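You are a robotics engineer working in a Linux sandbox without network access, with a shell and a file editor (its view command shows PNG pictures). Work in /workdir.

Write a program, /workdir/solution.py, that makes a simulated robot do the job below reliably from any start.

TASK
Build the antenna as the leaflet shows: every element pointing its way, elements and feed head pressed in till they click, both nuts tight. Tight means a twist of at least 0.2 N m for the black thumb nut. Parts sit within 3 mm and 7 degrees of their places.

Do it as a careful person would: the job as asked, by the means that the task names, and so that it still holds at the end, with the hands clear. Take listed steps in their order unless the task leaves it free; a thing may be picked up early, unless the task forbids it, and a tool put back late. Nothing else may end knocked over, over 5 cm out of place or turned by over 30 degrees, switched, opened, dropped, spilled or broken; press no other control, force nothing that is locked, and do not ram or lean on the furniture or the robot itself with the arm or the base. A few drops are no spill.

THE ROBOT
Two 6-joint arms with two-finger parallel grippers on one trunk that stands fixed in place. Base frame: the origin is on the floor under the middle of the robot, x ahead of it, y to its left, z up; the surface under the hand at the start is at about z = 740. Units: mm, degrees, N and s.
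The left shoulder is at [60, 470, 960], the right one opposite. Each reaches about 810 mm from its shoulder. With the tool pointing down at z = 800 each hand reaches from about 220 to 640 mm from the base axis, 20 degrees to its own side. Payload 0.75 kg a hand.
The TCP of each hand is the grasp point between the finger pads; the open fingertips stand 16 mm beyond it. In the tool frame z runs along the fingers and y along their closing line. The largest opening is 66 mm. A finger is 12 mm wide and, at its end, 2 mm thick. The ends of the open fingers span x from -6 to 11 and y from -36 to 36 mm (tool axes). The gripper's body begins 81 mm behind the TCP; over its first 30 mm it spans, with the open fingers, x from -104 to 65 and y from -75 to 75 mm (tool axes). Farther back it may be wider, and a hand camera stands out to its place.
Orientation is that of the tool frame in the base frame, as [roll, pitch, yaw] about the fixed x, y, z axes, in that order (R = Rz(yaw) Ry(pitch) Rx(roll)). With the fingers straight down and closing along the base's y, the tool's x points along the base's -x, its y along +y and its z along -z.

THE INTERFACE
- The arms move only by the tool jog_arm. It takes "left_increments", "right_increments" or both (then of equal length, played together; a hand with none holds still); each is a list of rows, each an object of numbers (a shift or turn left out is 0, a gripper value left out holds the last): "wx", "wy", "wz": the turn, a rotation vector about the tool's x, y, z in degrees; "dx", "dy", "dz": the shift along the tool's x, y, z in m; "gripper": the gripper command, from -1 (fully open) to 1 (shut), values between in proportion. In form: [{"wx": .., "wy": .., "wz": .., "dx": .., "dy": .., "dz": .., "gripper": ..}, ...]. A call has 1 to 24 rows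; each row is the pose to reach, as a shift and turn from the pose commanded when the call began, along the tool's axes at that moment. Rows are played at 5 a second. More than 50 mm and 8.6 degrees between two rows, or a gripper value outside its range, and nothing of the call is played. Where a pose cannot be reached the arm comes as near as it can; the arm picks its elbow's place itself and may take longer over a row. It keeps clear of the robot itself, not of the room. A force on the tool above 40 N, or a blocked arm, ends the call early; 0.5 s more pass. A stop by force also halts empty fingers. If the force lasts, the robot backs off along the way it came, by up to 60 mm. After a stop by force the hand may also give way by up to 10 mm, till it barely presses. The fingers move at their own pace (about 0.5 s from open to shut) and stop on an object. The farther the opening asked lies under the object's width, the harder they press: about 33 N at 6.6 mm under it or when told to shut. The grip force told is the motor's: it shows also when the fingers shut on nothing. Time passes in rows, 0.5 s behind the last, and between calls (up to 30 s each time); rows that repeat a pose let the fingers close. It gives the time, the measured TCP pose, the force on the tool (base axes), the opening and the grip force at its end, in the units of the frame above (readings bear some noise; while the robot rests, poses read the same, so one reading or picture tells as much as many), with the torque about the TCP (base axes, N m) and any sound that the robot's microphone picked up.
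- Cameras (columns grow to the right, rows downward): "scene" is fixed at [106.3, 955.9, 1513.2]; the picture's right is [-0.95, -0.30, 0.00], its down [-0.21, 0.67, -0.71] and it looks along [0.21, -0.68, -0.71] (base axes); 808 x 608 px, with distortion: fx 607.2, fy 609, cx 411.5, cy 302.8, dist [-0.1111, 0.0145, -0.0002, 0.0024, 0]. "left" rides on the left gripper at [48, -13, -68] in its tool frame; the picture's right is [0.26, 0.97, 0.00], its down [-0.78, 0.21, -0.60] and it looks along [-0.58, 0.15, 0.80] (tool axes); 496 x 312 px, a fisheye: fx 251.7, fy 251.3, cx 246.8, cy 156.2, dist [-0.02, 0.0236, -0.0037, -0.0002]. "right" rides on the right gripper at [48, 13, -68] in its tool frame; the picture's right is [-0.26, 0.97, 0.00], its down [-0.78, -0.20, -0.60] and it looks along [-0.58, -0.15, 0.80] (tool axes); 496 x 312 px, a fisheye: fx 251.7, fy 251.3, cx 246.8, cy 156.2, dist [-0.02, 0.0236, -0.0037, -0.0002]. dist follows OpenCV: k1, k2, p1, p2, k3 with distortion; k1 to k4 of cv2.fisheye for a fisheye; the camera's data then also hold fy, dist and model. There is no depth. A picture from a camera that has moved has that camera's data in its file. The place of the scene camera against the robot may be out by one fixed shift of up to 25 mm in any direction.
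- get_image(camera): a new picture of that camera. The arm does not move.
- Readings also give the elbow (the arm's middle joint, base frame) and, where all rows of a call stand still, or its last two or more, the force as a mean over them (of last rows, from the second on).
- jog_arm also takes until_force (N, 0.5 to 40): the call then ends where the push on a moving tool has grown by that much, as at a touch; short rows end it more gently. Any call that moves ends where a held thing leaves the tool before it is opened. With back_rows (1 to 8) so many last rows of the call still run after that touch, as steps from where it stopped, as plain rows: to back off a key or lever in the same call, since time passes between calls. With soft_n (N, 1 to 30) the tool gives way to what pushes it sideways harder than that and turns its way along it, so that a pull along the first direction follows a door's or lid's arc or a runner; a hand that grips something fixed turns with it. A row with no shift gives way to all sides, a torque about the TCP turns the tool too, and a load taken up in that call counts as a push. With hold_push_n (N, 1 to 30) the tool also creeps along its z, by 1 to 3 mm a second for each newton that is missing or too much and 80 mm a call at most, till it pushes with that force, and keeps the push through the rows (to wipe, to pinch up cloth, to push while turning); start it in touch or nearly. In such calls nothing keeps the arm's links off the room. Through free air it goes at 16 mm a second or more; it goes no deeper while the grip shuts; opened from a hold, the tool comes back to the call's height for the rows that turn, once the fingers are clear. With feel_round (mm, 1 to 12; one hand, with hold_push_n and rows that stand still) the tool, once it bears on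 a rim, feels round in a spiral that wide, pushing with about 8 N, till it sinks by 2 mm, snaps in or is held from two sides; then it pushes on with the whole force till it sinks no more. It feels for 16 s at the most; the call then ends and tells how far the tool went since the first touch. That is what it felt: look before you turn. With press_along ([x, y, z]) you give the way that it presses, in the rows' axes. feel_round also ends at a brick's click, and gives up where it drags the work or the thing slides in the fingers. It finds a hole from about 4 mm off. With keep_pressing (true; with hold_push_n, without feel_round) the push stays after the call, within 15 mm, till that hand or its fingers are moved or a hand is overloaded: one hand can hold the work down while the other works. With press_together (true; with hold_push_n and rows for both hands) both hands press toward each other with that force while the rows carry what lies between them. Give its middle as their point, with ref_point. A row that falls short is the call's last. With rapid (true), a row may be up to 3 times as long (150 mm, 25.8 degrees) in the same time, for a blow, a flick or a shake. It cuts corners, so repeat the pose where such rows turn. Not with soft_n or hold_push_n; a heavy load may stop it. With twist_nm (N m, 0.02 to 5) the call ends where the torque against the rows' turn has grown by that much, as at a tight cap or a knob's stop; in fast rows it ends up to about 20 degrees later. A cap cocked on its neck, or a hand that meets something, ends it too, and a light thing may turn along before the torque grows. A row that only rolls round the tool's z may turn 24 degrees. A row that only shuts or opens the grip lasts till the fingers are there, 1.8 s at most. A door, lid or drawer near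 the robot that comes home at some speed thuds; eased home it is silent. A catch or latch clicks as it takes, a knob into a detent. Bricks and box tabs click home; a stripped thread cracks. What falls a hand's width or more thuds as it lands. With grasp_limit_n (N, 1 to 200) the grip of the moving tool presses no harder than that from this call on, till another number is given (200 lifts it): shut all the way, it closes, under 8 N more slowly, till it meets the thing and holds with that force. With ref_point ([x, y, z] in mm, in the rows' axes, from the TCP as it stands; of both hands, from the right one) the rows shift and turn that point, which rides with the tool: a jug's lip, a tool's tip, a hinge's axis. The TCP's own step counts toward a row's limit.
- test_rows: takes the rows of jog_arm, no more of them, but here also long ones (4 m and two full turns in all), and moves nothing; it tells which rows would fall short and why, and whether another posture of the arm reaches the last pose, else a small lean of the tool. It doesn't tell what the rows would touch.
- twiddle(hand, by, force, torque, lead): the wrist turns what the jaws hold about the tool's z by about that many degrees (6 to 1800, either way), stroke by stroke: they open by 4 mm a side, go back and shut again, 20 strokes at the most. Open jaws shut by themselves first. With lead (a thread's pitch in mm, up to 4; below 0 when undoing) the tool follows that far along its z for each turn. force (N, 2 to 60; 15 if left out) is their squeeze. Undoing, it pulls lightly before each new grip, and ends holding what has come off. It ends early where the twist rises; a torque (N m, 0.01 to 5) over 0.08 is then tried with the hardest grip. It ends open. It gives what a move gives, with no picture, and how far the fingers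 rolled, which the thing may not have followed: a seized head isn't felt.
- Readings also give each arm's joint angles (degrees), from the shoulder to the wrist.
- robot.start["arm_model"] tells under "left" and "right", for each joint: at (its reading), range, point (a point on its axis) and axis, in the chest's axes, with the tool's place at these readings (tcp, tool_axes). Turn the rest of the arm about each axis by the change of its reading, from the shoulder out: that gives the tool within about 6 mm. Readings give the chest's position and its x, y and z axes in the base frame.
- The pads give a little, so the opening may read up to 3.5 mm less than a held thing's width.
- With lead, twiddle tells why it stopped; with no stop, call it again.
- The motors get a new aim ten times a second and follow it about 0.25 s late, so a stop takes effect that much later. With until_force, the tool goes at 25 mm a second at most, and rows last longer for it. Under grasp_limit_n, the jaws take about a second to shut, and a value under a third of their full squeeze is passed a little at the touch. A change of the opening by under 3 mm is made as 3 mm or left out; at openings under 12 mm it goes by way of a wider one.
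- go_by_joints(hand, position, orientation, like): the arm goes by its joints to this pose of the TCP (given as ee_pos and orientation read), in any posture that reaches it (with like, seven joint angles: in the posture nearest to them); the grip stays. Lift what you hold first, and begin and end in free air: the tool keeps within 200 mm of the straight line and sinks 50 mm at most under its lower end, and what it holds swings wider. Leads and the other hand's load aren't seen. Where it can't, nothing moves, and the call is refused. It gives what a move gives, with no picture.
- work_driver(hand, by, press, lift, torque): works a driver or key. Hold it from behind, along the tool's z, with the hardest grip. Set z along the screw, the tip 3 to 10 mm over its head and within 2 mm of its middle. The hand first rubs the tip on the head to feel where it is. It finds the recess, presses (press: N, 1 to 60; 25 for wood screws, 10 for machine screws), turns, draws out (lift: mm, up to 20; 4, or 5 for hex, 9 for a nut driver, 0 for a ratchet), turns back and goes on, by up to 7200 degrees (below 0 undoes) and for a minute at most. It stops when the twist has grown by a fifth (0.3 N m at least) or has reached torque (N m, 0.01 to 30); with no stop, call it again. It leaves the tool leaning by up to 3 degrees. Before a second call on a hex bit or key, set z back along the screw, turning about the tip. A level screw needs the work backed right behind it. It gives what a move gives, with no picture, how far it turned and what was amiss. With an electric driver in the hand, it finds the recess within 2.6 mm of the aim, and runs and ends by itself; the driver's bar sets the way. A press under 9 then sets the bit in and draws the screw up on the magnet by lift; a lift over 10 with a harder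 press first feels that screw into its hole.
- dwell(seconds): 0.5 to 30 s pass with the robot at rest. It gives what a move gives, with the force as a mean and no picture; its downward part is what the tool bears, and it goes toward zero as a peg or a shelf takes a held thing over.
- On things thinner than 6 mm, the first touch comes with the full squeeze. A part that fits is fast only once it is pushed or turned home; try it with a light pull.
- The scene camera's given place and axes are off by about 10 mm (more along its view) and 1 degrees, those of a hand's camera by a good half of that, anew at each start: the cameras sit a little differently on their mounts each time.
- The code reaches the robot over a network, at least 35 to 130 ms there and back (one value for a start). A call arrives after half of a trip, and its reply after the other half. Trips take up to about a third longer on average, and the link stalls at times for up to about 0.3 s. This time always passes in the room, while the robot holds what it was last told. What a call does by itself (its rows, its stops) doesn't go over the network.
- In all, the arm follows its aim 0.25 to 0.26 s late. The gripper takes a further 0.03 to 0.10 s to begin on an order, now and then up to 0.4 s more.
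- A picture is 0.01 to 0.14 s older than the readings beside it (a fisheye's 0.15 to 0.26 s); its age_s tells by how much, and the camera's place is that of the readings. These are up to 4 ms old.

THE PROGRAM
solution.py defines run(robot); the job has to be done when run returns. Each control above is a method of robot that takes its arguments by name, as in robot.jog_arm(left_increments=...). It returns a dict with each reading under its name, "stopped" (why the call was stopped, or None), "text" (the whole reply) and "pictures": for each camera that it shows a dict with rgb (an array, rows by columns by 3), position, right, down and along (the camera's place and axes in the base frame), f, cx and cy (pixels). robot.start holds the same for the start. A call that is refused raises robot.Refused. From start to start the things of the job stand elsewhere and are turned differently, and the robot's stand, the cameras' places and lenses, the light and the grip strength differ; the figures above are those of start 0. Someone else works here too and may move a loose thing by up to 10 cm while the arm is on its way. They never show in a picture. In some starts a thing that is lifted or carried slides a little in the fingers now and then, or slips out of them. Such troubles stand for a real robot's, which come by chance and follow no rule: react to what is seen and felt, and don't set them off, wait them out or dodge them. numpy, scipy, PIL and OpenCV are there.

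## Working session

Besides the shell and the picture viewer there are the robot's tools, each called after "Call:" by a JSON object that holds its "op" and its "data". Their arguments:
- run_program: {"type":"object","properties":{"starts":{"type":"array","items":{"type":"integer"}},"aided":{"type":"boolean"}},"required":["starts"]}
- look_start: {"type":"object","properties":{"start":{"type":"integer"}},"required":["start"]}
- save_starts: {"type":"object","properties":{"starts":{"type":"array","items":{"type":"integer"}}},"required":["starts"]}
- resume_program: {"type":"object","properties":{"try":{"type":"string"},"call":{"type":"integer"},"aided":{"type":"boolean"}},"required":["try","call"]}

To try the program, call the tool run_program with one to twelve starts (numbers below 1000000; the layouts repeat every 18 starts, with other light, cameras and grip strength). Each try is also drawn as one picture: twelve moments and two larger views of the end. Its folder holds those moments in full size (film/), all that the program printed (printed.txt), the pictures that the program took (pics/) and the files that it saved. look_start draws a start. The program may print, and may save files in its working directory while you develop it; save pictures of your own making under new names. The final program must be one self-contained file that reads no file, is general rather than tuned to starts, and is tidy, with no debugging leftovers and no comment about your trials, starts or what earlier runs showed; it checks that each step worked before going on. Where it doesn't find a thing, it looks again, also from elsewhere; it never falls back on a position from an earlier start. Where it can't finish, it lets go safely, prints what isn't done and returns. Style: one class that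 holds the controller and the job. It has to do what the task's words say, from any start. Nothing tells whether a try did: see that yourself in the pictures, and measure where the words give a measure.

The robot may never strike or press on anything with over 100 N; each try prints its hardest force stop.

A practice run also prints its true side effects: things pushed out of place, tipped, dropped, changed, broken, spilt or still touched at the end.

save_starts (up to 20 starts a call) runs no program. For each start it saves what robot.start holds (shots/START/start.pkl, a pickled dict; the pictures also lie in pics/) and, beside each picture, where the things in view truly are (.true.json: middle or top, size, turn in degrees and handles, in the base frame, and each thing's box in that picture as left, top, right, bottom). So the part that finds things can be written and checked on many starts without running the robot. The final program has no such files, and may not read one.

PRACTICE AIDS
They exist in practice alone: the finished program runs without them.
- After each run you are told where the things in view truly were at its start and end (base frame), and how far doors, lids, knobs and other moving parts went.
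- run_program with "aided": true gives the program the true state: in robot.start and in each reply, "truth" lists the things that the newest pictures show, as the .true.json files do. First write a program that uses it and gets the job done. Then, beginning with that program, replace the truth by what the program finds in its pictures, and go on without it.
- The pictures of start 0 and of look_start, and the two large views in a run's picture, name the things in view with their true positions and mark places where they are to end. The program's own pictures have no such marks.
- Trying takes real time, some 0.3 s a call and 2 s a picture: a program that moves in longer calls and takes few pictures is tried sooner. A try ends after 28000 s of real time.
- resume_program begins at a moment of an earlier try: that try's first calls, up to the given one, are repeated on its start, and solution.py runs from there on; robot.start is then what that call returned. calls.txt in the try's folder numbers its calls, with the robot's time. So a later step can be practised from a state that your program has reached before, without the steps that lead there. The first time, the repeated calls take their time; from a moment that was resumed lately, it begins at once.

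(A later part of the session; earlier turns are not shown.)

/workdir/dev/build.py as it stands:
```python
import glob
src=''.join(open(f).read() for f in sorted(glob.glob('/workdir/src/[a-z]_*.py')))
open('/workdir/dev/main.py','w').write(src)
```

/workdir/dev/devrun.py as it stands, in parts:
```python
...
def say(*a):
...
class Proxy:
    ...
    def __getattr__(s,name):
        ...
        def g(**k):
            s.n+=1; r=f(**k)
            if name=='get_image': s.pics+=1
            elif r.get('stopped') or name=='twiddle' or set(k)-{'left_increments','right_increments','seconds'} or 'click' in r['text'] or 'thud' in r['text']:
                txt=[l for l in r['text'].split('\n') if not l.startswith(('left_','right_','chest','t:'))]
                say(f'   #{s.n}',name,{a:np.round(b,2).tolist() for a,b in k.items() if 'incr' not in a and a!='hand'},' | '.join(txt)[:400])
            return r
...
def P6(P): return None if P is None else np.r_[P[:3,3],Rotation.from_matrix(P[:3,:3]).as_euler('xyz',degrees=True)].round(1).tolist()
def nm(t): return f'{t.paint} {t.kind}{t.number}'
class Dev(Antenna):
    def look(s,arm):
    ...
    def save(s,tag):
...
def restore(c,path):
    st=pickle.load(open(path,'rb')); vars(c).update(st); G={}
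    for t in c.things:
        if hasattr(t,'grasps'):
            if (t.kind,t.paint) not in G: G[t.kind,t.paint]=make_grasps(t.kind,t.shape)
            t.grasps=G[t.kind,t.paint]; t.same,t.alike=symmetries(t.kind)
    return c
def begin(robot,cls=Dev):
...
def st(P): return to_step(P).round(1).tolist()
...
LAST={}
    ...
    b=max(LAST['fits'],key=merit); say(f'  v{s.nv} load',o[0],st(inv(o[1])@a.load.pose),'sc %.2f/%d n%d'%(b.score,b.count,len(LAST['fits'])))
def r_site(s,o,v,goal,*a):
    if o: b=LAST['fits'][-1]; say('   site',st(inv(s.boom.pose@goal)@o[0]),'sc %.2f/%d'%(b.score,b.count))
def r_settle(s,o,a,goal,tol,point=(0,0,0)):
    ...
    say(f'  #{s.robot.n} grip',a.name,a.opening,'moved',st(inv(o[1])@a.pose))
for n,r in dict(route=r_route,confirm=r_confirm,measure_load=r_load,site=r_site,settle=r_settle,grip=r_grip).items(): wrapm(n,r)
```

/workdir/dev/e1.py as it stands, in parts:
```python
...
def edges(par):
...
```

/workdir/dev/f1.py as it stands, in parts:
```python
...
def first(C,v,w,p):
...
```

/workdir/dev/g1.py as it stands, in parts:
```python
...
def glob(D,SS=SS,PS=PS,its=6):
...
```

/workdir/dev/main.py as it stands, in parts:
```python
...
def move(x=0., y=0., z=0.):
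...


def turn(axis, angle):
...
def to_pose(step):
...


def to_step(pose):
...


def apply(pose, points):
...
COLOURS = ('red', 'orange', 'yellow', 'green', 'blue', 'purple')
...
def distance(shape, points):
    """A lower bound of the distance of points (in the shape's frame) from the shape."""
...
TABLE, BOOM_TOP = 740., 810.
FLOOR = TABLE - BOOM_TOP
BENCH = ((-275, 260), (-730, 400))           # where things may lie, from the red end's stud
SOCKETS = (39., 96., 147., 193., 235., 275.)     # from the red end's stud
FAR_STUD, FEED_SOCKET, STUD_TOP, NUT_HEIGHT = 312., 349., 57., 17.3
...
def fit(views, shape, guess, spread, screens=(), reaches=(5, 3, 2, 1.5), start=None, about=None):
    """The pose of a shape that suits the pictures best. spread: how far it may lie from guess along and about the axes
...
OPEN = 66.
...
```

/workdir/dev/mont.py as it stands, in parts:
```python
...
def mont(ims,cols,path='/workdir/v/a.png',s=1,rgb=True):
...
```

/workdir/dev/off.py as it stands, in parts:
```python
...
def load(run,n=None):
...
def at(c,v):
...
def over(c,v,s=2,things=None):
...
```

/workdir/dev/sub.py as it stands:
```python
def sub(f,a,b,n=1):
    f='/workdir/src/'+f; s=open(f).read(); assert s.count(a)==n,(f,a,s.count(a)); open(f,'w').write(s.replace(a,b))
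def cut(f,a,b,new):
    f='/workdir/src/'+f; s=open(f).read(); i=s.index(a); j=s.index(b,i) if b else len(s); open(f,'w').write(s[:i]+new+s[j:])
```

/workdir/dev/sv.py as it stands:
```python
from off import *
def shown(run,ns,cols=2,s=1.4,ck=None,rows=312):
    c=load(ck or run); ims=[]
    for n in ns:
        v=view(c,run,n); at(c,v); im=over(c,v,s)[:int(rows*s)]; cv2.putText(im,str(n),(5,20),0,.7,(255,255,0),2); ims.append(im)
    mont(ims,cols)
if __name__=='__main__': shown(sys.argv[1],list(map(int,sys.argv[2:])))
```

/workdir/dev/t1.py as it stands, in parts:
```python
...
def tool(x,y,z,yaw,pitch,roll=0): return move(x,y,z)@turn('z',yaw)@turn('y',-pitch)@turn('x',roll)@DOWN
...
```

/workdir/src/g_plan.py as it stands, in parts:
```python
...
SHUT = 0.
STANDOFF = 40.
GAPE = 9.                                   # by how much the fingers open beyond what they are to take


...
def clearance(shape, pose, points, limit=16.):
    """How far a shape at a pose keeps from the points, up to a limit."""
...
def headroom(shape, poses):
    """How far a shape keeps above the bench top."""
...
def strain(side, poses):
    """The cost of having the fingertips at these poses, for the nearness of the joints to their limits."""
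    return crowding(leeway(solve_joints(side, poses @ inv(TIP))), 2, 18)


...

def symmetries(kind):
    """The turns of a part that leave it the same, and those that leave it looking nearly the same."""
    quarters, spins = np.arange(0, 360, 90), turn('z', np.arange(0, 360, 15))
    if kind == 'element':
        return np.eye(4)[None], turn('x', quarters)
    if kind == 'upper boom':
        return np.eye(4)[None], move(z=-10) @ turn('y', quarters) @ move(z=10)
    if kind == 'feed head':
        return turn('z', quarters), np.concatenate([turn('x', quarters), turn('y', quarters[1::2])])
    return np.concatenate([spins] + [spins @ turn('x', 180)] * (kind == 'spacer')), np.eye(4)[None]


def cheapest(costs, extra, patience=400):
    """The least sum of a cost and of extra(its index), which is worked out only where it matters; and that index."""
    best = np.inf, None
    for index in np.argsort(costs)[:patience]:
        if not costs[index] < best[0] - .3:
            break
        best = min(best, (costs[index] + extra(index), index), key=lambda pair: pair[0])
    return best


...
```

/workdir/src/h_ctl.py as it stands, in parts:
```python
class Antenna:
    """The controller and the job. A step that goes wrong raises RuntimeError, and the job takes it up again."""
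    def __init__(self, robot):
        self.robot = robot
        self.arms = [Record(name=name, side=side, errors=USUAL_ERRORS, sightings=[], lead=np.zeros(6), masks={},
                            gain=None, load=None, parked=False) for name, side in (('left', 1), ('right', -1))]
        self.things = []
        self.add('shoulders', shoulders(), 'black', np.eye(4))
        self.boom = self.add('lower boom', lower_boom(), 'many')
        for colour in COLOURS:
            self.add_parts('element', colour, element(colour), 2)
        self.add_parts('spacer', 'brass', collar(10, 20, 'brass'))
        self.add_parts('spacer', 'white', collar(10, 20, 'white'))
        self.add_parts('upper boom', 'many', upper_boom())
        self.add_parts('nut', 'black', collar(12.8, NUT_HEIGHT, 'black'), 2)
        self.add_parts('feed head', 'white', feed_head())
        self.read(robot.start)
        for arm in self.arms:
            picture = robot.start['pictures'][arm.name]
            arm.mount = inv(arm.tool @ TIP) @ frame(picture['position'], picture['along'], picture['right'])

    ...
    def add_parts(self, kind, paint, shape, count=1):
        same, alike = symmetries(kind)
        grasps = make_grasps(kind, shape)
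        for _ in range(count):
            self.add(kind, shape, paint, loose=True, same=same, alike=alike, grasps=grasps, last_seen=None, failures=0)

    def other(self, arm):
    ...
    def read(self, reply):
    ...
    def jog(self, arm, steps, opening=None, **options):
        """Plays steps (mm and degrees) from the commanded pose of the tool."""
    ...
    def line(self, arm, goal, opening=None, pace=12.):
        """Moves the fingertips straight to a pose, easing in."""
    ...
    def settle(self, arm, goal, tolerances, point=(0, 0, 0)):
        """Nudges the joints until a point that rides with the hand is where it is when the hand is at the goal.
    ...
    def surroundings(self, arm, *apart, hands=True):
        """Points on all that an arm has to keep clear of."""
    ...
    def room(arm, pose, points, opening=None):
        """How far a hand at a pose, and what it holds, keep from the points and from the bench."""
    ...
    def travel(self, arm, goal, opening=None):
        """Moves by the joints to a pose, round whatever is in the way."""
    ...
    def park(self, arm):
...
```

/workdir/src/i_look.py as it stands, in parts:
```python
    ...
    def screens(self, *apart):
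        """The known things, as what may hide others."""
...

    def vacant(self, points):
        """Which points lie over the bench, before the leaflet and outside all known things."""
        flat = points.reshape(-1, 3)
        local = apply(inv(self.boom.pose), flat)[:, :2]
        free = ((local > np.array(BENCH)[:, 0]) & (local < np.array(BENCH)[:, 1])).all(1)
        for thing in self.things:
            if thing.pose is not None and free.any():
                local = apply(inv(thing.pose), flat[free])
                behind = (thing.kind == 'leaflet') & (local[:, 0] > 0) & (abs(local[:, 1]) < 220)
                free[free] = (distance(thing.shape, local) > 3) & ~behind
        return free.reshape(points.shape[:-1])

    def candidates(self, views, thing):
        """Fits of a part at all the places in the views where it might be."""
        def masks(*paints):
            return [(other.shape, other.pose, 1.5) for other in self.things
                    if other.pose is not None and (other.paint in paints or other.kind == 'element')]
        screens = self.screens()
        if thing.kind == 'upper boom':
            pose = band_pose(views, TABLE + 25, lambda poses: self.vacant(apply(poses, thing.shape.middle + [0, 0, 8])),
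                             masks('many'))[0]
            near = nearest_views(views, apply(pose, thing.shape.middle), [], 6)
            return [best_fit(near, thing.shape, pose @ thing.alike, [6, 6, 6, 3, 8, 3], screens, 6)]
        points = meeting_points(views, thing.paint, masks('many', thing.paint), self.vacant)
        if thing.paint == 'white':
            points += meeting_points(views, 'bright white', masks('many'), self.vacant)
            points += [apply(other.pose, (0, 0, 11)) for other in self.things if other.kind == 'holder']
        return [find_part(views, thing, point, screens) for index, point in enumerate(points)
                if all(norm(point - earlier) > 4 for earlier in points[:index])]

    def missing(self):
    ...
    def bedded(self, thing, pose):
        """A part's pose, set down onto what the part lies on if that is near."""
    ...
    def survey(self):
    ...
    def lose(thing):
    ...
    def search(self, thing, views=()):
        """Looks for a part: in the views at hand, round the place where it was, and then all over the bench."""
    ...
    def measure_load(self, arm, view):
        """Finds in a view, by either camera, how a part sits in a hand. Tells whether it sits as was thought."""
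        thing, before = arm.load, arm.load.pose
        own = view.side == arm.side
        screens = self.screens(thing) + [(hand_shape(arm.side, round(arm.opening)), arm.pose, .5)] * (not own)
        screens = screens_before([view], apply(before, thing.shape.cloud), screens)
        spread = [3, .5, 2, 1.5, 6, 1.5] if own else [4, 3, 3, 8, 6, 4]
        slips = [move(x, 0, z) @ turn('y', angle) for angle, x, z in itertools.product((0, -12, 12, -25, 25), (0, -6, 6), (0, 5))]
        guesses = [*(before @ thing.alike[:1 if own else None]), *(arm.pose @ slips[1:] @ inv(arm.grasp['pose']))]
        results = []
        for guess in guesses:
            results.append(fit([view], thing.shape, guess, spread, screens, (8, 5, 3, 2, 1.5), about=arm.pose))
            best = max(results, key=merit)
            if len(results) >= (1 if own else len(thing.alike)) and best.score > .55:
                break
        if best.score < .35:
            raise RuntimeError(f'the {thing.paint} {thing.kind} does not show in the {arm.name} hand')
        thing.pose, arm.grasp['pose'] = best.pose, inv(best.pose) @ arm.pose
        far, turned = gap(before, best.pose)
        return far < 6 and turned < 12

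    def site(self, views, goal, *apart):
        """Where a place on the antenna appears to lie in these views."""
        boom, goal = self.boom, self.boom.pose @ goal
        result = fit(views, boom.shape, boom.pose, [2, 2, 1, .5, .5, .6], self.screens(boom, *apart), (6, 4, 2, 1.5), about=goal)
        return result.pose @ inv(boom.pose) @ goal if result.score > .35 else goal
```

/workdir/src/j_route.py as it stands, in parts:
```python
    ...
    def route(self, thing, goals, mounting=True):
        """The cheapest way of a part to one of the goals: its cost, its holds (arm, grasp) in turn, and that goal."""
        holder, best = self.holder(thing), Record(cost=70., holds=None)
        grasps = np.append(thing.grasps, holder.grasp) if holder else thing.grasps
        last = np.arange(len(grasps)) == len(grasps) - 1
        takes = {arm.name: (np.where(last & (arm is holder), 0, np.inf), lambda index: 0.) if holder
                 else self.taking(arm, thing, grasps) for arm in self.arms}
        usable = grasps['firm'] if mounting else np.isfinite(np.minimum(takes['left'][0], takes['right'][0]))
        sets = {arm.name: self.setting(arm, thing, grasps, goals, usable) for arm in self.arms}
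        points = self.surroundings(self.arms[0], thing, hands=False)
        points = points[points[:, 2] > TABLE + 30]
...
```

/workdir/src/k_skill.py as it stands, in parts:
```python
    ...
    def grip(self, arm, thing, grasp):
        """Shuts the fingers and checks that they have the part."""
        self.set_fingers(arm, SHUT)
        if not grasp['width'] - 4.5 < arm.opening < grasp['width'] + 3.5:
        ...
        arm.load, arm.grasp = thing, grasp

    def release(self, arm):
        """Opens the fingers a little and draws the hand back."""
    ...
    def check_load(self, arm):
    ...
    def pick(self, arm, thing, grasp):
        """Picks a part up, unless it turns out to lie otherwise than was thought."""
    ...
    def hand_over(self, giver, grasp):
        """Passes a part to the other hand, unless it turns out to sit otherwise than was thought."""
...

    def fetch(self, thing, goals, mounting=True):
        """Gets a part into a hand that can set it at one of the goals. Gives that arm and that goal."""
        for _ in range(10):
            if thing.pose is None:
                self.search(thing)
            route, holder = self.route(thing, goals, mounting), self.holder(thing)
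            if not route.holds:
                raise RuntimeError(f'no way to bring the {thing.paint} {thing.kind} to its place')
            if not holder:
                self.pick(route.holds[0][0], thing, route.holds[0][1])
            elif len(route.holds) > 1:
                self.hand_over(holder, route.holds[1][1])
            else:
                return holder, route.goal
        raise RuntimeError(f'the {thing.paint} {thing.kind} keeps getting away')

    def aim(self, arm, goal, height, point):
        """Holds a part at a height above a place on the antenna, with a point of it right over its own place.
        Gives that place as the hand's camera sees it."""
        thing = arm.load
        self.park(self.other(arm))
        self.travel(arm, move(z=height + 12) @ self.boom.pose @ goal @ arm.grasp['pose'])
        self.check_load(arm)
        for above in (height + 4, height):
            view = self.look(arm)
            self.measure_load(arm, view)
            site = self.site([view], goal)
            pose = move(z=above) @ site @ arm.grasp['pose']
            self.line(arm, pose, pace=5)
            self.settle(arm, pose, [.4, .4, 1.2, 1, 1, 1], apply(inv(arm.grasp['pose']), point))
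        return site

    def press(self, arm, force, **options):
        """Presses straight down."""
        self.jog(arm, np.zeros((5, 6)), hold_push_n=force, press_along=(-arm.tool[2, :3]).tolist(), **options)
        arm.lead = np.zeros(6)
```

View /workdir/v/a.png

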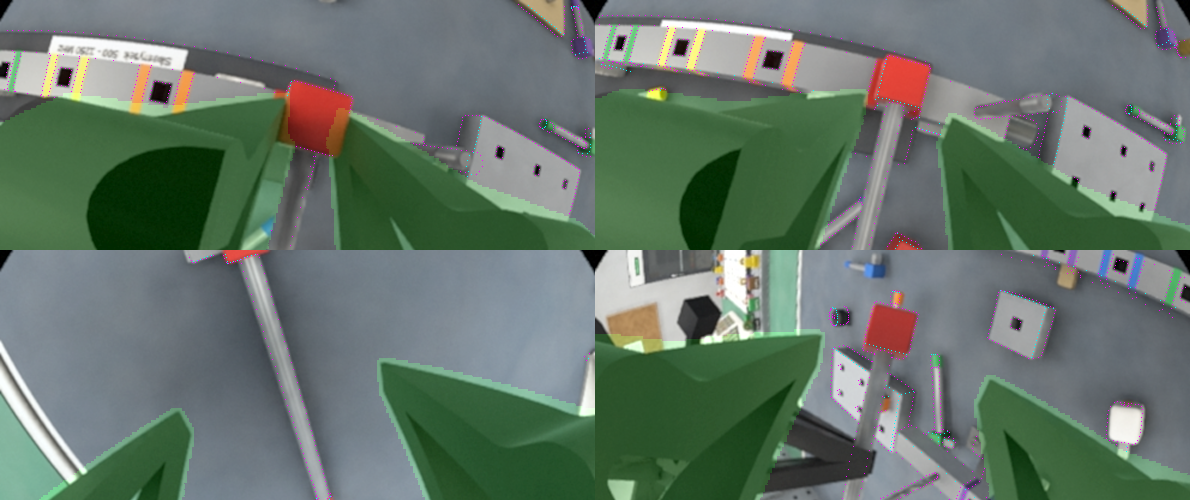

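```bash
cd /workdir/dev; export OMP_NUM_THREADS=1; python3 - <<'E'
from sub import *
cut('i_look.py','    def site(',None,'''    def site(self, view, step):
        """Where a step's place on the antenna appears to lie in a view."""
        base, goal = step.base, step.base.pose @ step.place
        result = fit([view], base.shape, base.pose, [2, 2, 1, .5, .5, .6], self.screens(base), (6, 4, 2, 1.5), about=goal)
        return result.pose @ step.place if result.score > .35 else goal
''')
cut('k_skill.py','    def fetch(',None,'''    def fetch(self, thing, goals, mounting=True):
        """Gets a part into a hand that can set it at one of the goals. Gives that arm and that goal."""
        for _ in range(12):
            if thing.pose is None:
                self.search(thing)
            route, holder = self.route(thing, goals, mounting), self.holder(thing)
            if not route.holds and mounting:
                self.relocate(thing, lambda: self.route(thing, goals).cost)
            elif not route.holds:
                break
            elif not holder:
                self.pick(route.holds[0][0], thing, route.holds[0][1])
            elif len(route.holds) > 1:
                self.hand_over(holder, route.holds[1][1])
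            else:
                return holder, route.goal
        raise RuntimeError(f'the {thing.paint} {thing.kind} cannot be brought to its place')

    def free_places(self, thing):
        """Poses in which a part may be laid down on the bench, the handiest first."""
        x, y, yaw = (axis.ravel() for axis in np.meshgrid(np.arange(-215, 120, 45), np.arange(-600, 300, 50), np.arange(0, 360, 45)))
        spots = self.boom.pose @ move(x, y, FLOOR) @ turn('z', yaw + 22 * (y % 100 > 0))
        poses = (spots[:, None] @ move(*-thing.shape.middle * [1, 1, 0]) @ thing.resting).reshape(-1, 4, 4)
        poses = move(z=-headroom(thing.shape, poses)) @ poses
        poses = poses[self.vacant(apply(poses, thing.shape.corners[::5]), ()).all(1)]
        costs = norm(apply(poses, thing.shape.middle)[:, :2] - (340, 80), axis=1) + self.dice.uniform(0, 250, len(poses))
        points = self.surroundings(self.arms[0], thing, hands=False)
        points = points[points[:, 2] < TABLE + 50]
        return (pose for pose in poses[np.argsort(costs)] if clearance(thing.shape, pose, points, 22) >= 22)

    def relocate(self, thing, prospect):
        """Lays a part down elsewhere, at a place for which prospect() gives a low cost."""
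        places, options, holder, pose = self.free_places(thing), [], self.holder(thing), thing.pose
        for _ in range(25):
            goals = np.array(list(itertools.islice(places, 8)))
            route = self.route(thing, goals, False) if len(goals) else None
            if route and route.holds:
                thing.pose = route.goal
                if holder:
                    holder.load = None
                options.append((route.cost + prospect(), route.goal))
                thing.pose = pose
                if holder:
                    holder.load = thing
            if sum(cost < HOPELESS for cost, _ in options) > 3:
                break
        cost, goal = min(options, key=lambda option: option[0], default=(np.inf, None))
        if cost >= HOPELESS:
            raise RuntimeError(f'the {thing.paint} {thing.kind} cannot be got at')
        self.lay_down(*self.fetch(thing, goal[None], False))

    def lay_down(self, arm, goal):
        pose = goal @ arm.grasp['pose']
        self.park(self.other(arm))
        self.travel(arm, move(z=25) @ pose)
        self.check_load(arm)
        self.line(arm, move(z=2) @ pose, pace=6)
        self.settle(arm, pose, [4, 4, .8, 2, 2, 3])
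        self.release(arm)

    # ------------------------------------------------------------ mounting parts

    def aim(self, arm, step, twist, height, tolerances=(.4, .4, 1.2, 1, 1, 1)):
        """Holds a part at a height above its place. twist: which of its like ways round it is to take.
        Gives the pose that the part is to have, as the hand's camera sees it."""
        thing = arm.load
        foot = (0, thing.shape.middle[1], thing.shape.corners[:, 2].min())
        self.park(self.other(arm))
        self.travel(arm, move(z=height + 14) @ step.base.pose @ step.place @ twist @ arm.grasp['pose'])
        for above in (height + 4, height):
            self.check_load(arm)
            view = self.look(arm)
            self.measure_load(arm, view)
            site = self.site(view, step)
            pose = move(z=above) @ site @ twist @ arm.grasp['pose']
            self.line(arm, pose, pace=5)
            self.settle(arm, pose, tolerances, apply(inv(twist @ arm.grasp['pose']), foot))
        return site

    def press(self, arm, force, **options):
        """Presses straight down. Tells whether something was heard to snap in."""
        reply = self.jog(arm, np.zeros((5, 6)), hold_push_n=force, press_along=(-arm.tool[2, :3]).tolist(), **options)
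        arm.lead = np.zeros(6)
        return any(line.startswith('heard') and ('snap' in line or 'click' in line) for line in reply['text'].split('\\n'))

    @staticmethod
    def height_over(site, thing):
        return apply(inv(site) @ thing.pose, thing.shape.middle)[2] - thing.shape.middle[2]

    def give_up_try(self, arm, site, height, trouble):
        self.check_load(arm)
        self.line(arm, move(z=max(height - self.height_over(site, arm.load), 0) + 10) @ arm.pose, pace=5)
        raise RuntimeError(f'the {arm.load.paint} {arm.load.kind} {trouble}')

    def plug_in(self, arm, step, twist):
        """Presses an element or the feed head into its square hole until it snaps."""
        thing = arm.load
        height = 3 - thing.shape.corners[:, 2].min() - step.place[2, 3]
        site = self.aim(arm, step, twist, height)
        snapped = self.press(arm, 28, feel_round=3)
        if not snapped and self.height_over(site, thing) < height - 6:
            snapped = self.press(arm, 30)
        if not snapped:
            self.give_up_try(arm, site, height, 'did not snap in')
        self.release(arm)

    def slip_on(self, arm, step, twist):
        """Lowers a spacer over its stud, or the upper boom over both."""
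        thing = arm.load
        height = STUD_TOP + 3 - thing.shape.corners[:, 2].min() - step.place[2, 3]
        site = self.aim(arm, step, twist, height, (.3, .3, 1.2, .4, 1, .1) if thing.kind == 'upper boom' else (.4, .4, 1.2, 1, 1, 2))
        self.press(arm, 9, feel_round=3)
        if self.height_over(site, thing) > 2.5:
            self.give_up_try(arm, site, height, 'did not go on')
        self.release(arm)

    def screw_on(self, arm, step, twist):
        raise RuntimeError('nut')
''')
cut('g_plan.py','def symmetries','def cheapest(','''def attitudes(kind, shape):
    """The turns of a part that leave it the same, that leave it looking nearly the same, and in which it lies at rest."""
    quarters, spins, plain = np.arange(0, 360, 90), turn('z', np.arange(0, 360, 15)), np.eye(4)[None]
    if kind == 'element':
        rolls = turn('x', quarters)
        return plain, rolls, turn('y', np.degrees(4.3 / shape.corners[:, 0].max())) @ rolls[1:]
    if kind == 'upper boom':
        rolls = move(z=-10) @ turn('y', quarters) @ move(z=10)
        return plain, rolls, rolls
    if kind == 'feed head':
        faces = np.concatenate([turn('x', quarters), turn('y', quarters[1::2])])
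        return turn('z', quarters), faces, faces[1:]
    return np.concatenate([spins] + [spins @ turn('x', 180)] * (kind == 'spacer')), plain, plain


''')
sub('g_plan.py','STANDOFF = 40.\n','STANDOFF = 40.\nHOPELESS = 70.                              # the cost from which a way is not worth trying\n')
sub('j_route.py','Record(cost=70., holds=None)','Record(cost=HOPELESS, holds=None)')
sub('h_ctl.py','''        same, alike = symmetries(kind)
''','''        same, alike, resting = attitudes(kind, shape)
''')
sub('h_ctl.py',"alike=alike, grasps=grasps, last_seen=None, failures=0)","alike=alike, resting=resting, grasps=grasps, last_seen=None)")
sub('h_ctl.py',"        self.things = []\n","        self.things, self.dice = [], np.random.default_rng(0)\n")
cut('i_look.py','    def vacant','    def candidates','''    def vacant(self, points, others=None):
        """Which points lie over the bench, before the leaflet and outside some things (all known ones unless told)."""
        flat = points.reshape(-1, 3)
        local = apply(inv(self.boom.pose), flat)[:, :2]
        free = ((local > np.array(BENCH)[:, 0]) & (local < np.array(BENCH)[:, 1])).all(1)
        for thing in self.things:
            if thing.kind == 'leaflet':
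                local = apply(inv(thing.pose), flat)
                free &= (local[:, 0] < 0) | (abs(local[:, 1]) > 220)
            elif thing.pose is not None and free.any() and (others is None or thing in others):
                free[free] = distance(thing.shape, apply(inv(thing.pose), flat[free])) > 3
        return free.reshape(points.shape[:-1])

''')
E
cat > ../src/l_job.py <<'E'

    # ------------------------------------------------------------ the job

    def leaflet_steps(self):
        """What goes where, in the leaflet's order. The rods point to either side in turn, the upper ones against the lower."""
        def step(kind, paint, base, place, skill):
            return Record(kind=kind, paint=paint, base=base, place=place, skill=skill, thing=None, done=False)

        def elements(base, first):
            return [step('element', colour, base, move(0, -place, 8.3) @ turn('z', first + 180 * index), 'plug_in')
                    for index, (colour, place) in enumerate(zip(COLOURS, SOCKETS))]
        lower, upper = self.boom, next(thing for thing in self.things if thing.kind == 'upper boom')
        return [*elements(lower, 0),
                step('spacer', 'brass', lower, move(0, 0, 10), 'slip_on'),
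                step('spacer', 'white', lower, move(0, -FAR_STUD, 10), 'slip_on'),
                step('upper boom', 'many', lower, move(0, 0, 40), 'slip_on'),
                *[step('nut', 'black', upper, move(0, -place, NUT_HEIGHT / 2), 'screw_on') for place in (0, FAR_STUD)],
                *elements(upper, 180),
                step('feed head', 'white', upper, move(0, -FEED_SOCKET, 11), 'plug_in')]

    def choose(self, step):
        """The part for a step: the one in hand, else the handiest, with a liking for one that the rods would roof over."""
        def cost(thing):
            x, y, _ = apply(inv(self.boom.pose) @ thing.pose, thing.shape.middle)
            roofed = (-FEED_SOCKET < y < 40) * max(0, 190 - abs(x)) / 6
            return self.route(thing, goals).cost - roofed * (step.base is self.boom) - 100 * bool(self.holder(thing))
        goals = step.base.pose @ step.place
        things = [thing for thing in self.things if thing.loose and (thing.kind, thing.paint) == (step.kind, step.paint)]
        goals = goals @ things[0].same
        known = [thing for thing in things if thing.pose is not None]
        return min(known, key=cost) if len(known) > 1 else (known or things)[0]

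    def mount(self, step):
        thing, goal = self.choose(step), step.base.pose @ step.place
        arm, twisted = self.fetch(thing, goal @ thing.same)
        getattr(self, step.skill)(arm, step, inv(goal) @ twisted)
        self.inspect(arm, thing, goal)
        thing.loose, step.done = False, True

    def inspect(self, arm, thing, goal):
        """Checks by sight that a part sits at its place."""
        view = self.look(arm)
        result = fit([view], thing.shape, goal, [1, 1, 1, 1, 1, 1], self.screens(thing), (4, 2, 1.5))
        thing.pose = result.pose if thing.kind == 'upper boom' else goal
        if result.score < .3:
            self.lose(thing)
            raise RuntimeError(f'the {thing.paint} {thing.kind} is not at its place')

    def recover(self):
        """Draws both hands clear after a mishap."""
        for arm in self.arms:
            try:
                self.check_load(arm)
            except RuntimeError as trouble:
                print(trouble)
            if not arm.parked and self.room(arm, arm.pose, self.surroundings(arm)) < 10:
                back = move(z=25) @ arm.pose if arm.load else arm.pose @ move(z=-STANDOFF)
                self.line(arm, back, None if arm.load else min(OPEN, arm.opening + 4))

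    def attempt(self, action, *arguments, tries=8):
        for _ in range(tries):
            try:
                return action(*arguments)
            except RuntimeError as trouble:
                print(trouble)
                self.recover()
        raise RuntimeError('too many mishaps')

    def build(self):
        self.steps = self.leaflet_steps()
        self.attempt(self.survey, tries=1)
        for step in self.steps:
            self.attempt(self.mount, step)
        for arm in self.arms:
            self.park(arm)


def run(robot):
    Antenna(robot).build()
E
python3 - <<'E'
import re
s=open('/workdir/dev/devrun.py').read()
s=s.replace("t.same,t.alike=symmetries(t.kind)","t.same,t.alike,t.resting=attitudes(t.kind,t.shape)")
s=s.replace("    return c\ndef begin","    if not hasattr(c,'dice'): c.dice=np.random.default_rng(0)\n    return c\ndef begin")
s=s.replace("""def r_site(s,o,v,goal,*a):
    if o: b=LAST['fits'][-1]; say('   site',st(inv(s.boom.pose@goal)@o[0]),'sc %.2f/%d'%(b.score,b.count))""","""def r_site(s,o,v,step):
    if o: b=LAST['fits'][-1]; LAST['site']=o[0]; say('   site',st(inv(step.base.pose@step.place)@o[0]),'sc %.2f/%d'%(b.score,b.count))
def r_press(s,o,a,*x,**k):
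    r=st(inv(LAST['site'])@a.load.pose) if a.load and 'site' in LAST else None
    if not o: return r
    say('   press',o[1],'->',r,o[0],a.opening)
def r_inspect(s,o,a,t,goal):
    if o: b=LAST['fits'][-1]; say(f'  v{s.nv} inspect',st(inv(goal)@b.pose),'sc %.2f/%d'%(b.score,b.count))
def quiet(name):
    f=getattr(Antenna,name)
    def g(s,*a,**k):
        s.quiet=getattr(s,'quiet',0)+1
        try: return f(s,*a,**k)
        finally: s.quiet-=1
    setattr(Dev,name,g)
quiet('choose')
main.print=lambda *a: say('!!',*a)""")
s=s.replace("grip=r_grip)","grip=r_grip,press=r_press,inspect=r_inspect)")
s=s.replace("if not l.startswith(('left_','right_','chest','t:'))]","if not l.startswith(('left_','right_','chest','t:','left joints','right joints'))]")
s=s.replace("""{a:np.round(b,2).tolist() for a,b in k.items() if 'incr' not in a and a!='hand'},' | '.join(txt)[:400])""","""*[f'{a[:6]}={b}' for a,b in k.items() if 'incr' not in a and a not in('hand','press_along')],' | '.join(txt).replace('; the commanded pose is now the measured one','').replace('tool went since the first touch','went').replace('it sank and bears again, or is held from two sides','sank')[:400])""")
open('/workdir/dev/devrun.py','w').write(s)
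E
cat > t4.py <<'E'
from devrun import *
STOP=int(open('/workdir/dev/stop.txt').read())
def run(robot):
    c,resumed=begin(robot)
    try:
        if not resumed:
            c.survey(); say(P6(c.boom.pose),[len(a.sightings) for a in c.arms],len(c.things),'missing',[nm(t) for t in c.missing()]); c.save('survey')
        if not hasattr(c,'steps'): c.steps=c.leaflet_steps()
        for i,step in enumerate(c.steps[:STOP]):
            if not step.done:
                c.attempt(c.mount,step,tries=3); c.save(f'step {i} {step.paint} {step.kind}')
        for a in c.arms: c.park(a)
    except Exception: say(traceback.format_exc())
E
echo 9 > stop.txt; python3 build.py; sed -i 's/from t3/from t4/' ../solution.py; python3 - <<'E'
from off import *
c=load('013'); c.things[11].pose=to_pose([324.9,-141,745.9,0,0,0])@turn('z',-90.3)@turn('y',4.4)@turn('x',-90)
for t in c.things:
    if t.loose: t.pose=c.bedded(t,t.pose); t.grasps=None
pickle.dump(vars(c),open('/workdir/runs/013_start0/ck/190.pkl','wb'))
E
```

```text
(no output)
```

Call:
{"op": "resume_program", "data": {"try": "013_start0", "call": 190}}

```text
start 0: the program ran to its end; ended at 453 s after 76 calls; force stops 0; side effects: antenna red is still touched; picture: runs/015_start0/film.png
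truly, at the start (base frame, mm): upper boom middle [268.0, 174.0, 758.0], turned -90.0 degrees; red antenna element middle [568.0, 428.0, 747.0], turned 74.0 degrees; red antenna element middle [595.0, -278.0, 747.0], turned -4.0 degrees; orange antenna element middle [579.0, 236.0, 747.0], turned 180.0 degrees; orange antenna element middle [404.0, -77.0, 761.0], turned 89.0 degrees; yellow antenna element middle [206.0, 367.0, 747.0], turned -98.0 degrees; yellow antenna element middle [494.0, 118.0, 752.0], turned -75.0 degrees; green antenna element middle [369.0, 593.0, 747.0], turned -87.0 degrees; green antenna element middle [431.0, -7.0, 747.0], turned -158.0 degrees; blue antenna element middle [543.0, 315.0, 747.0], turned 141.0 degrees; blue antenna element middle [315.0, -173.0, 747.0], turned -91.0 degrees; purple antenna element middle [248.0, 598.0, 748.0], turned -170.0 degrees; purple antenna element middle [589.0, 21.0, 748.0], turned -87.0 degrees; brass spacer middle [258.0, 646.0, 750.0], turned -179.0 degrees; white spacer middle [352.0, 327.0, 750.0], turned 5.0 degrees; black thumb nut middle [260.0, -161.0, 756.0], turned 130.0 degrees
truly, at the end (base frame, mm): upper boom middle [268.0, 174.0, 758.0], turned -90.0 degrees; red antenna element middle [568.0, 428.0, 747.0], turned 74.0 degrees; red antenna element middle [519.0, 326.0, 820.0], turned -90.0 degrees; orange antenna element middle [579.0, 236.0, 747.0], turned 180.0 degrees; orange antenna element middle [404.0, -77.0, 761.0], turned 89.0 degrees; yellow antenna element middle [206.0, 367.0, 747.0], turned -98.0 degrees; yellow antenna element middle [494.0, 118.0, 752.0], turned -75.0 degrees; green antenna element middle [369.0, 593.0, 747.0], turned -87.0 degrees; green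 antenna element middle [431.0, -7.0, 747.0], turned -158.0 degrees; blue antenna element middle [543.0, 315.0, 747.0], turned 141.0 degrees; blue antenna element middle [315.0, -173.0, 747.0], turned -91.0 degrees; purple antenna element middle [248.0, 598.0, 748.0], turned -170.0 degrees; purple antenna element middle [589.0, 21.0, 748.0], turned -87.0 degrees; brass spacer middle [258.0, 646.0, 750.0], turned -179.0 degrees; white spacer middle [352.0, 327.0, 750.0], turned 5.0 degrees; black thumb nut middle [260.0, -161.0, 756.0], turned 130.0 degrees
```

```bash
cd /workdir; cat runs/015*/notes.txt | cut -c1-190 | grep -v "^ #.*route" | head -150
```

```text
  v59 confirm True [0.1, -0.2, 1.5, 0.9, 0.4, -0.3] head 0.2 sc 0.76/146 0.76/146
  v60 confirm True [0.1, 0.2, 0.3, 0.4, 0.2, -0.1] head 0.1 sc 0.70/263 0.64/117
  #201 grip right 6.4 moved [-0.9, 1.0, 0.2, -0.1, -0.3, 0.3]
  v61 load True [-0.2, 0.0, -2.1, -1.3, -0.7, 0.9] sc 0.52/131 n33
  #210 grip left 17.2 moved [-0.4, -0.2, 0.4, 0.0, -0.0, 0.2]
  v62 load True [0.1, -0.2, 0.7, 0.2, -2.8, -0.8] sc 0.57/73 n1
   site [-0.6, -0.0, -0.0, 0.1, -0.2, 0.2] sc 0.82/166
  v63 load True [0.2, -0.0, 0.3, 0.3, -1.3, -0.2] sc 0.61/70 n1
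   site [-0.5, -0.3, -0.1, 0.1, -0.0, 0.2] sc 0.80/196
   #227 jog_arm hold_p=28 feel_r=3 the left went: [2.3, -0.5, -7.4] | stopped in row 5 (left hand): sank
   press [-0.2, 0.3, 15.0, -0.0, 0.2, 0.0] -> [1.9, -0.5, 4.9, -0.7, 0.6, -0.5] False 16.8
   #228 jog_arm hold_p=30 
   press [1.9, -0.5, 4.9, -0.7, 0.6, -0.5] -> [2.8, -0.1, 3.7, -0.9, 0.3, -0.6] False 16.9
!! the red element did not snap in
  v64 load True [-0.4, 0.0, 1.6, 0.2, -1.3, -0.1] sc 0.57/77 n1
   site [-0.5, -0.1, 0.1, 0.1, -0.0, 0.1] sc 0.80/188
  v65 load True [0.2, -0.0, 0.5, 0.4, -0.7, 0.0] sc 0.60/76 n1
   site [-0.5, -0.2, 0.2, 0.1, -0.1, 0.2] sc 0.78/184
   #249 jog_arm hold_p=28 feel_r=3 the left went: [-0.8, 0.8, -7.6] | stopped in row 5 (left hand): sank
   press [-0.1, -0.1, 14.2, 0.2, 0.2, 0.1] -> [2.9, 0.1, 4.2, -0.1, -1.0, -0.6] False 16.9
   #250 jog_arm hold_p=30 
   press [2.9, 0.1, 4.2, -0.1, -1.0, -0.6] -> [3.3, 0.2, 2.9, -0.0, -1.1, -0.6] False 16.9
!! the red element did not snap in
  v66 load True [-0.5, 0.1, 1.8, 0.2, 0.1, 0.4] sc 0.57/82 n1
   site [-0.4, -0.1, 0.1, 0.1, -0.0, 0.1] sc 0.80/167
  v67 load True [0.2, -0.1, 0.2, 0.1, -1.2, -0.3] sc 0.61/80 n1
   site [-0.4, 0.0, 0.1, 0.1, -0.1, 0.2] sc 0.78/190
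   #263 jog_arm hold_p=28 feel_r=3 the left went: [3.1, 0.2, -5.7] | stopped in row 5 (left hand): sank
   press [0.5, -0.1, 14.7, 0.3, 0.2, 0.4] -> [3.1, 0.3, 6.8, -0.4, 1.1, -0.6] False 16.8
   #264 jog_arm hold_p=30 
   press [3.1, 0.3, 6.8, -0.4, 1.1, -0.6] -> [3.6, 0.4, 6.4, -0.6, 1.0, -0.6] False 16.8
!! the red element did not snap in
Traceback (most recent call last):
  File "/workdir/dev/t4.py", line 11, in run
    c.attempt(c.mount,step,tries=3); c.save(f'step {i} {step.paint} {step.kind}')
    ~~~~~~~~~^^^^^^^^^^^^^^^^^^^^^^
  File "/workdir/dev/main.py", line 1693, in attempt
    raise RuntimeError('too many mishaps')
RuntimeError: too many mishaps
```

```bash
cd /workdir/dev; grep route ../runs/015*/notes.txt | head -3; ls ../runs/015*/film | head -20; cp ../runs/013_start0/ck/190.pkl /tmp/; python3 - <<'E'
from sv import *
c=load('013'); ims=[]
for n in (62,63,67):
    v=view(c,'015',n); at(c,v); im=over(c,v,2.6,[c.things[3]])[:,400:900]; ims.append(im)
f=cv2.imread(sorted(glob.glob('/workdir/runs/015*/film/*'))[-1])[...,::-1]; print(f.shape)
ims.append(cv2.resize(f[100:400,200:450],None,fx=2.6,fy=2.6,interpolation=cv2.INTER_CUBIC))
mont(ims,4,s=.75)
E
```

```text
 #190 route red element3 16.0 r w7 p[54.0, 3.7, 1.0] z[0.0, 0.97, 0.26] y[0.0, -0.3, 1.0] l w18 p[0.0, 0.0, 0.0] z[-0.5, 0.0, -0.87] y[0.0, 1.0, 0.0]
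 #202 route red element3 11.1 r w7 p[54.0, 3.7, 1.0] z[0.0, 0.97, 0.26] y[0.0, -0.3, 1.0] l w18 p[0.0, 0.0, 0.0] z[-0.5, 0.0, -0.87] y[0.0, 1.0, 0.0]
 #214 route red element3 1.9 l w18 p[0.0, 0.0, 0.0] z[-0.5, 0.0, -0.87] y[0.0, 1.0, 0.0]
00_328s.png
01_347s.png
02_347s.png
03_365s.png
04_385s.png
05_385s.png
06_405s.png
07_405s.png
08_427s.png
09_450s.png
10_450s.png
11_453s.png
(400, 640, 3)
```

View /workdir/v/a.png

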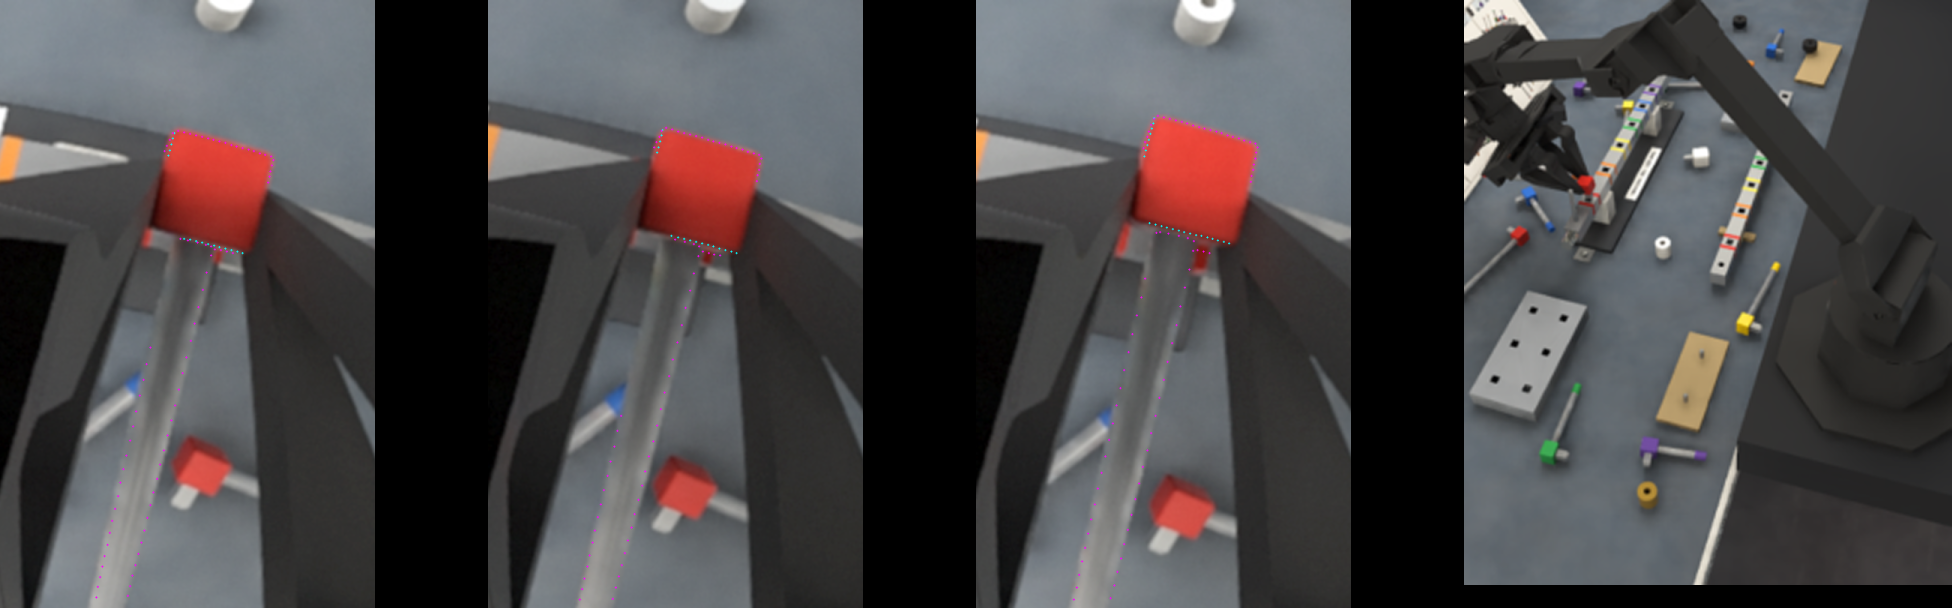

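```bash
cd /workdir/dev; export OMP_NUM_THREADS=1; python3 - <<'E'
from sub import *
sub('i_look.py','''        spread = [3, .5, 2, 1.5, 6, 1.5] if own else [4, 3, 3, 8, 6, 4]
''','''        shape, spread = thing.shape, [3, .5, 2, 1, 3, 1] if own else [3, 1.5, 2, 5, 4, .25]
        if own and thing.kind == 'element':     # seen from within its plane, the bare rod misleads as to its slope
            shape, spread[4] = Record(**{**vars(shape), 'edges': shape.edges[shape.edges[:, 19] != 2]}), .7
''')
sub('i_look.py',"results.append(fit([view], thing.shape, guess, spread","results.append(fit([view], shape, guess, spread")
sub('i_look.py',"and best.score > .55:","and best.score > .48:")
sub('k_skill.py','''        """Shuts the fingers and checks that they have the part."""
''','''        """Shuts the fingers and checks that they have the part. The pads set it straight but for their own plane."""
        off = to_step(inv(thing.pose @ grasp['pose']) @ arm.pose)
        grasp['pose'] = grasp['pose'] @ to_pose(off * [1, 0, 1, 0, 1, 0])
''')
cut('k_skill.py','        if not snapped and self.height_over','        if not snapped:\n','''        for pitch, roll in ((0, 0), (3, 0), (-3, 0), (6, 1.5), (-6, -1.5)):
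            depth = self.height_over(site, thing)
            if snapped or depth > height - 6:
                break
            mouth = site @ twist @ move(z=-step.place[2, 3])
            rocked = mouth @ turn('y', pitch) @ turn('x', roll) @ move(z=step.place[2, 3] + max(depth, 0) + 1)
            self.line(arm, rocked @ arm.grasp['pose'])
            snapped = self.press(arm, 30)
''')
E
python3 build.py; cat > nt.sh <<'E'
#!/bin/bash
# nt.sh RUN [all]: compact notes
if [ -n "$2" ]; then cat /workdir/runs/$1*/notes.txt | cut -c1-200; else cat /workdir/runs/$1*/notes.txt | grep -v "route \|confirm True\| site \| grip " | cut -c1-170; fi
E
chmod +x nt.sh
```

```text
(no output)
```

Call:
{"op": "resume_program", "data": {"try": "013_start0", "call": 190}}

```text
start 0: the program ran to its end; ended at 614 s after 153 calls; force stops 0; side effects: antenna yellow is still touched; picture: runs/016_start0/film.png
truly, at the start (base frame, mm): upper boom middle [268.0, 174.0, 758.0], turned -90.0 degrees; red antenna element middle [568.0, 428.0, 747.0], turned 74.0 degrees; red antenna element middle [595.0, -278.0, 747.0], turned -4.0 degrees; orange antenna element middle [579.0, 236.0, 747.0], turned 180.0 degrees; orange antenna element middle [404.0, -77.0, 761.0], turned 89.0 degrees; yellow antenna element middle [206.0, 367.0, 747.0], turned -98.0 degrees; yellow antenna element middle [494.0, 118.0, 752.0], turned -75.0 degrees; green antenna element middle [369.0, 593.0, 747.0], turned -87.0 degrees; green antenna element middle [431.0, -7.0, 747.0], turned -158.0 degrees; blue antenna element middle [543.0, 315.0, 747.0], turned 141.0 degrees; blue antenna element middle [315.0, -173.0, 747.0], turned -91.0 degrees; purple antenna element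 middle [248.0, 598.0, 748.0], turned -170.0 degrees; purple antenna element middle [589.0, 21.0, 748.0], turned -87.0 degrees; brass spacer middle [258.0, 646.0, 750.0], turned -179.0 degrees; white spacer middle [352.0, 327.0, 750.0], turned 5.0 degrees; black thumb nut middle [260.0, -161.0, 756.0], turned 130.0 degrees
truly, at the end (base frame, mm): upper boom middle [268.0, 174.0, 758.0], turned -90.0 degrees; red antenna element middle [568.0, 428.0, 747.0], turned 74.0 degrees; red antenna element middle [521.0, 325.0, 812.0], turned -90.0 degrees; orange antenna element middle [392.0, 268.0, 812.0], turned 90.0 degrees; orange antenna element middle [404.0, -77.0, 761.0], turned 89.0 degrees; yellow antenna element middle [206.0, 367.0, 747.0], turned -98.0 degrees; yellow antenna element middle [338.0, -20.0, 887.0], turned 37.0 degrees; green antenna element middle [369.0, 593.0, 747.0], turned -87.0 degrees; green antenna element middle [431.0, -7.0, 747.0], turned -158.0 degrees; blue antenna element middle [543.0, 315.0, 747.0], turned 141.0 degrees; blue antenna element middle [315.0, -173.0, 747.0], turned -91.0 degrees; purple antenna element middle [248.0, 598.0, 748.0], turned -170.0 degrees; purple antenna element middle [589.0, 21.0, 748.0], turned -87.0 degrees; brass spacer middle [258.0, 646.0, 750.0], turned -179.0 degrees; white spacer middle [352.0, 327.0, 750.0], turned 5.0 degrees; black thumb nut middle [260.0, -161.0, 756.0], turned 130.0 degrees
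```

```bash
cd /workdir; dev/nt.sh 016 | head -120
```

```text
   settle True 13 [-0.9 -0.4  0.4] [0.3, 1.1, 0.1]
  v61 load True [-0.3, -1.0, -1.2, -1.0, -0.2, 0.5] sc 0.62/125 n4
  v62 load True [-0.2, -0.0, -0.8, 0.0, -0.0, -0.2] sc 0.78/28 n1
  v63 load True [-0.1, 0.1, -0.3, -0.0, -0.0, -0.2] sc 0.78/28 n1
   #243 jog_arm hold_p=28 feel_r=3 the left went: [0.2, 0.4, -1.1] | heard: snap | stopped in row 5 (left hand): sank
   press [-0.1, -0.3, 14.0, -0.1, -0.0, 0.0] -> [0.2, 0.3, -1.0, -0.3, -0.2, 0.0] True 16.9
  v64 inspect [-0.1, -0.3, -0.1, -0.1, -0.1, -0.1] sc 0.56/118
== ck 248 step 0 red element t=418 real=75 cpu=4 view=64
  v67 load True [-0.8, -5.0, -1.3, -1.4, -0.4, 4.0] sc 0.54/114 n4
  v68 load True [2.4, 1.6, -1.2, -0.1, -0.6, -1.0] sc 0.53/60 n4
  v69 load False [-2.4, -0.1, -5.5, 0.1, 0.0, 0.2] sc 0.65/24 n2
  v70 load True [-0.0, -0.1, -0.1, 0.0, -0.1, 0.1] sc 0.65/24 n1
   #295 jog_arm hold_p=28 feel_r=3 the left went: [0.2, 0.0, -0.5]
   press [0.4, -0.3, 15.6, 0.0, 0.1, 0.0] -> [-1.8, 0.1, -3.9, -0.0, 0.9, 0.5] False 16.8
   #297 jog_arm hold_p=30 heard: snap
   press [-1.4, 0.3, -1.1, -0.3, 0.2, 0.1] -> [-3.5, -0.0, -6.5, 0.1, 0.8, 0.2] True 16.9
  v71 inspect [0.5, 0.2, -0.5, 0.1, 0.1, 0.5] sc 0.59/63
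== ck 302 step 1 orange element t=539 real=182 cpu=7 view=71
   settle False 14 [ 1.  -0.2  1.1] [0.1, -0.3, 0.3]
!! the yellow element does not show in the left hand
!! the yellow element does not show in the left hand
!! the yellow element does not show in the left hand
Traceback (most recent call last):
  File "/workdir/dev/t4.py", line 11, in run
    c.attempt(c.mount,step,tries=3); c.save(f'step {i} {step.paint} {step.kind}')
    ~~~~~~~~~^^^^^^^^^^^^^^^^^^^^^^
  File "/workdir/dev/main.py", line 1703, in attempt
    raise RuntimeError('too many mishaps')
RuntimeError: too many mishaps
```

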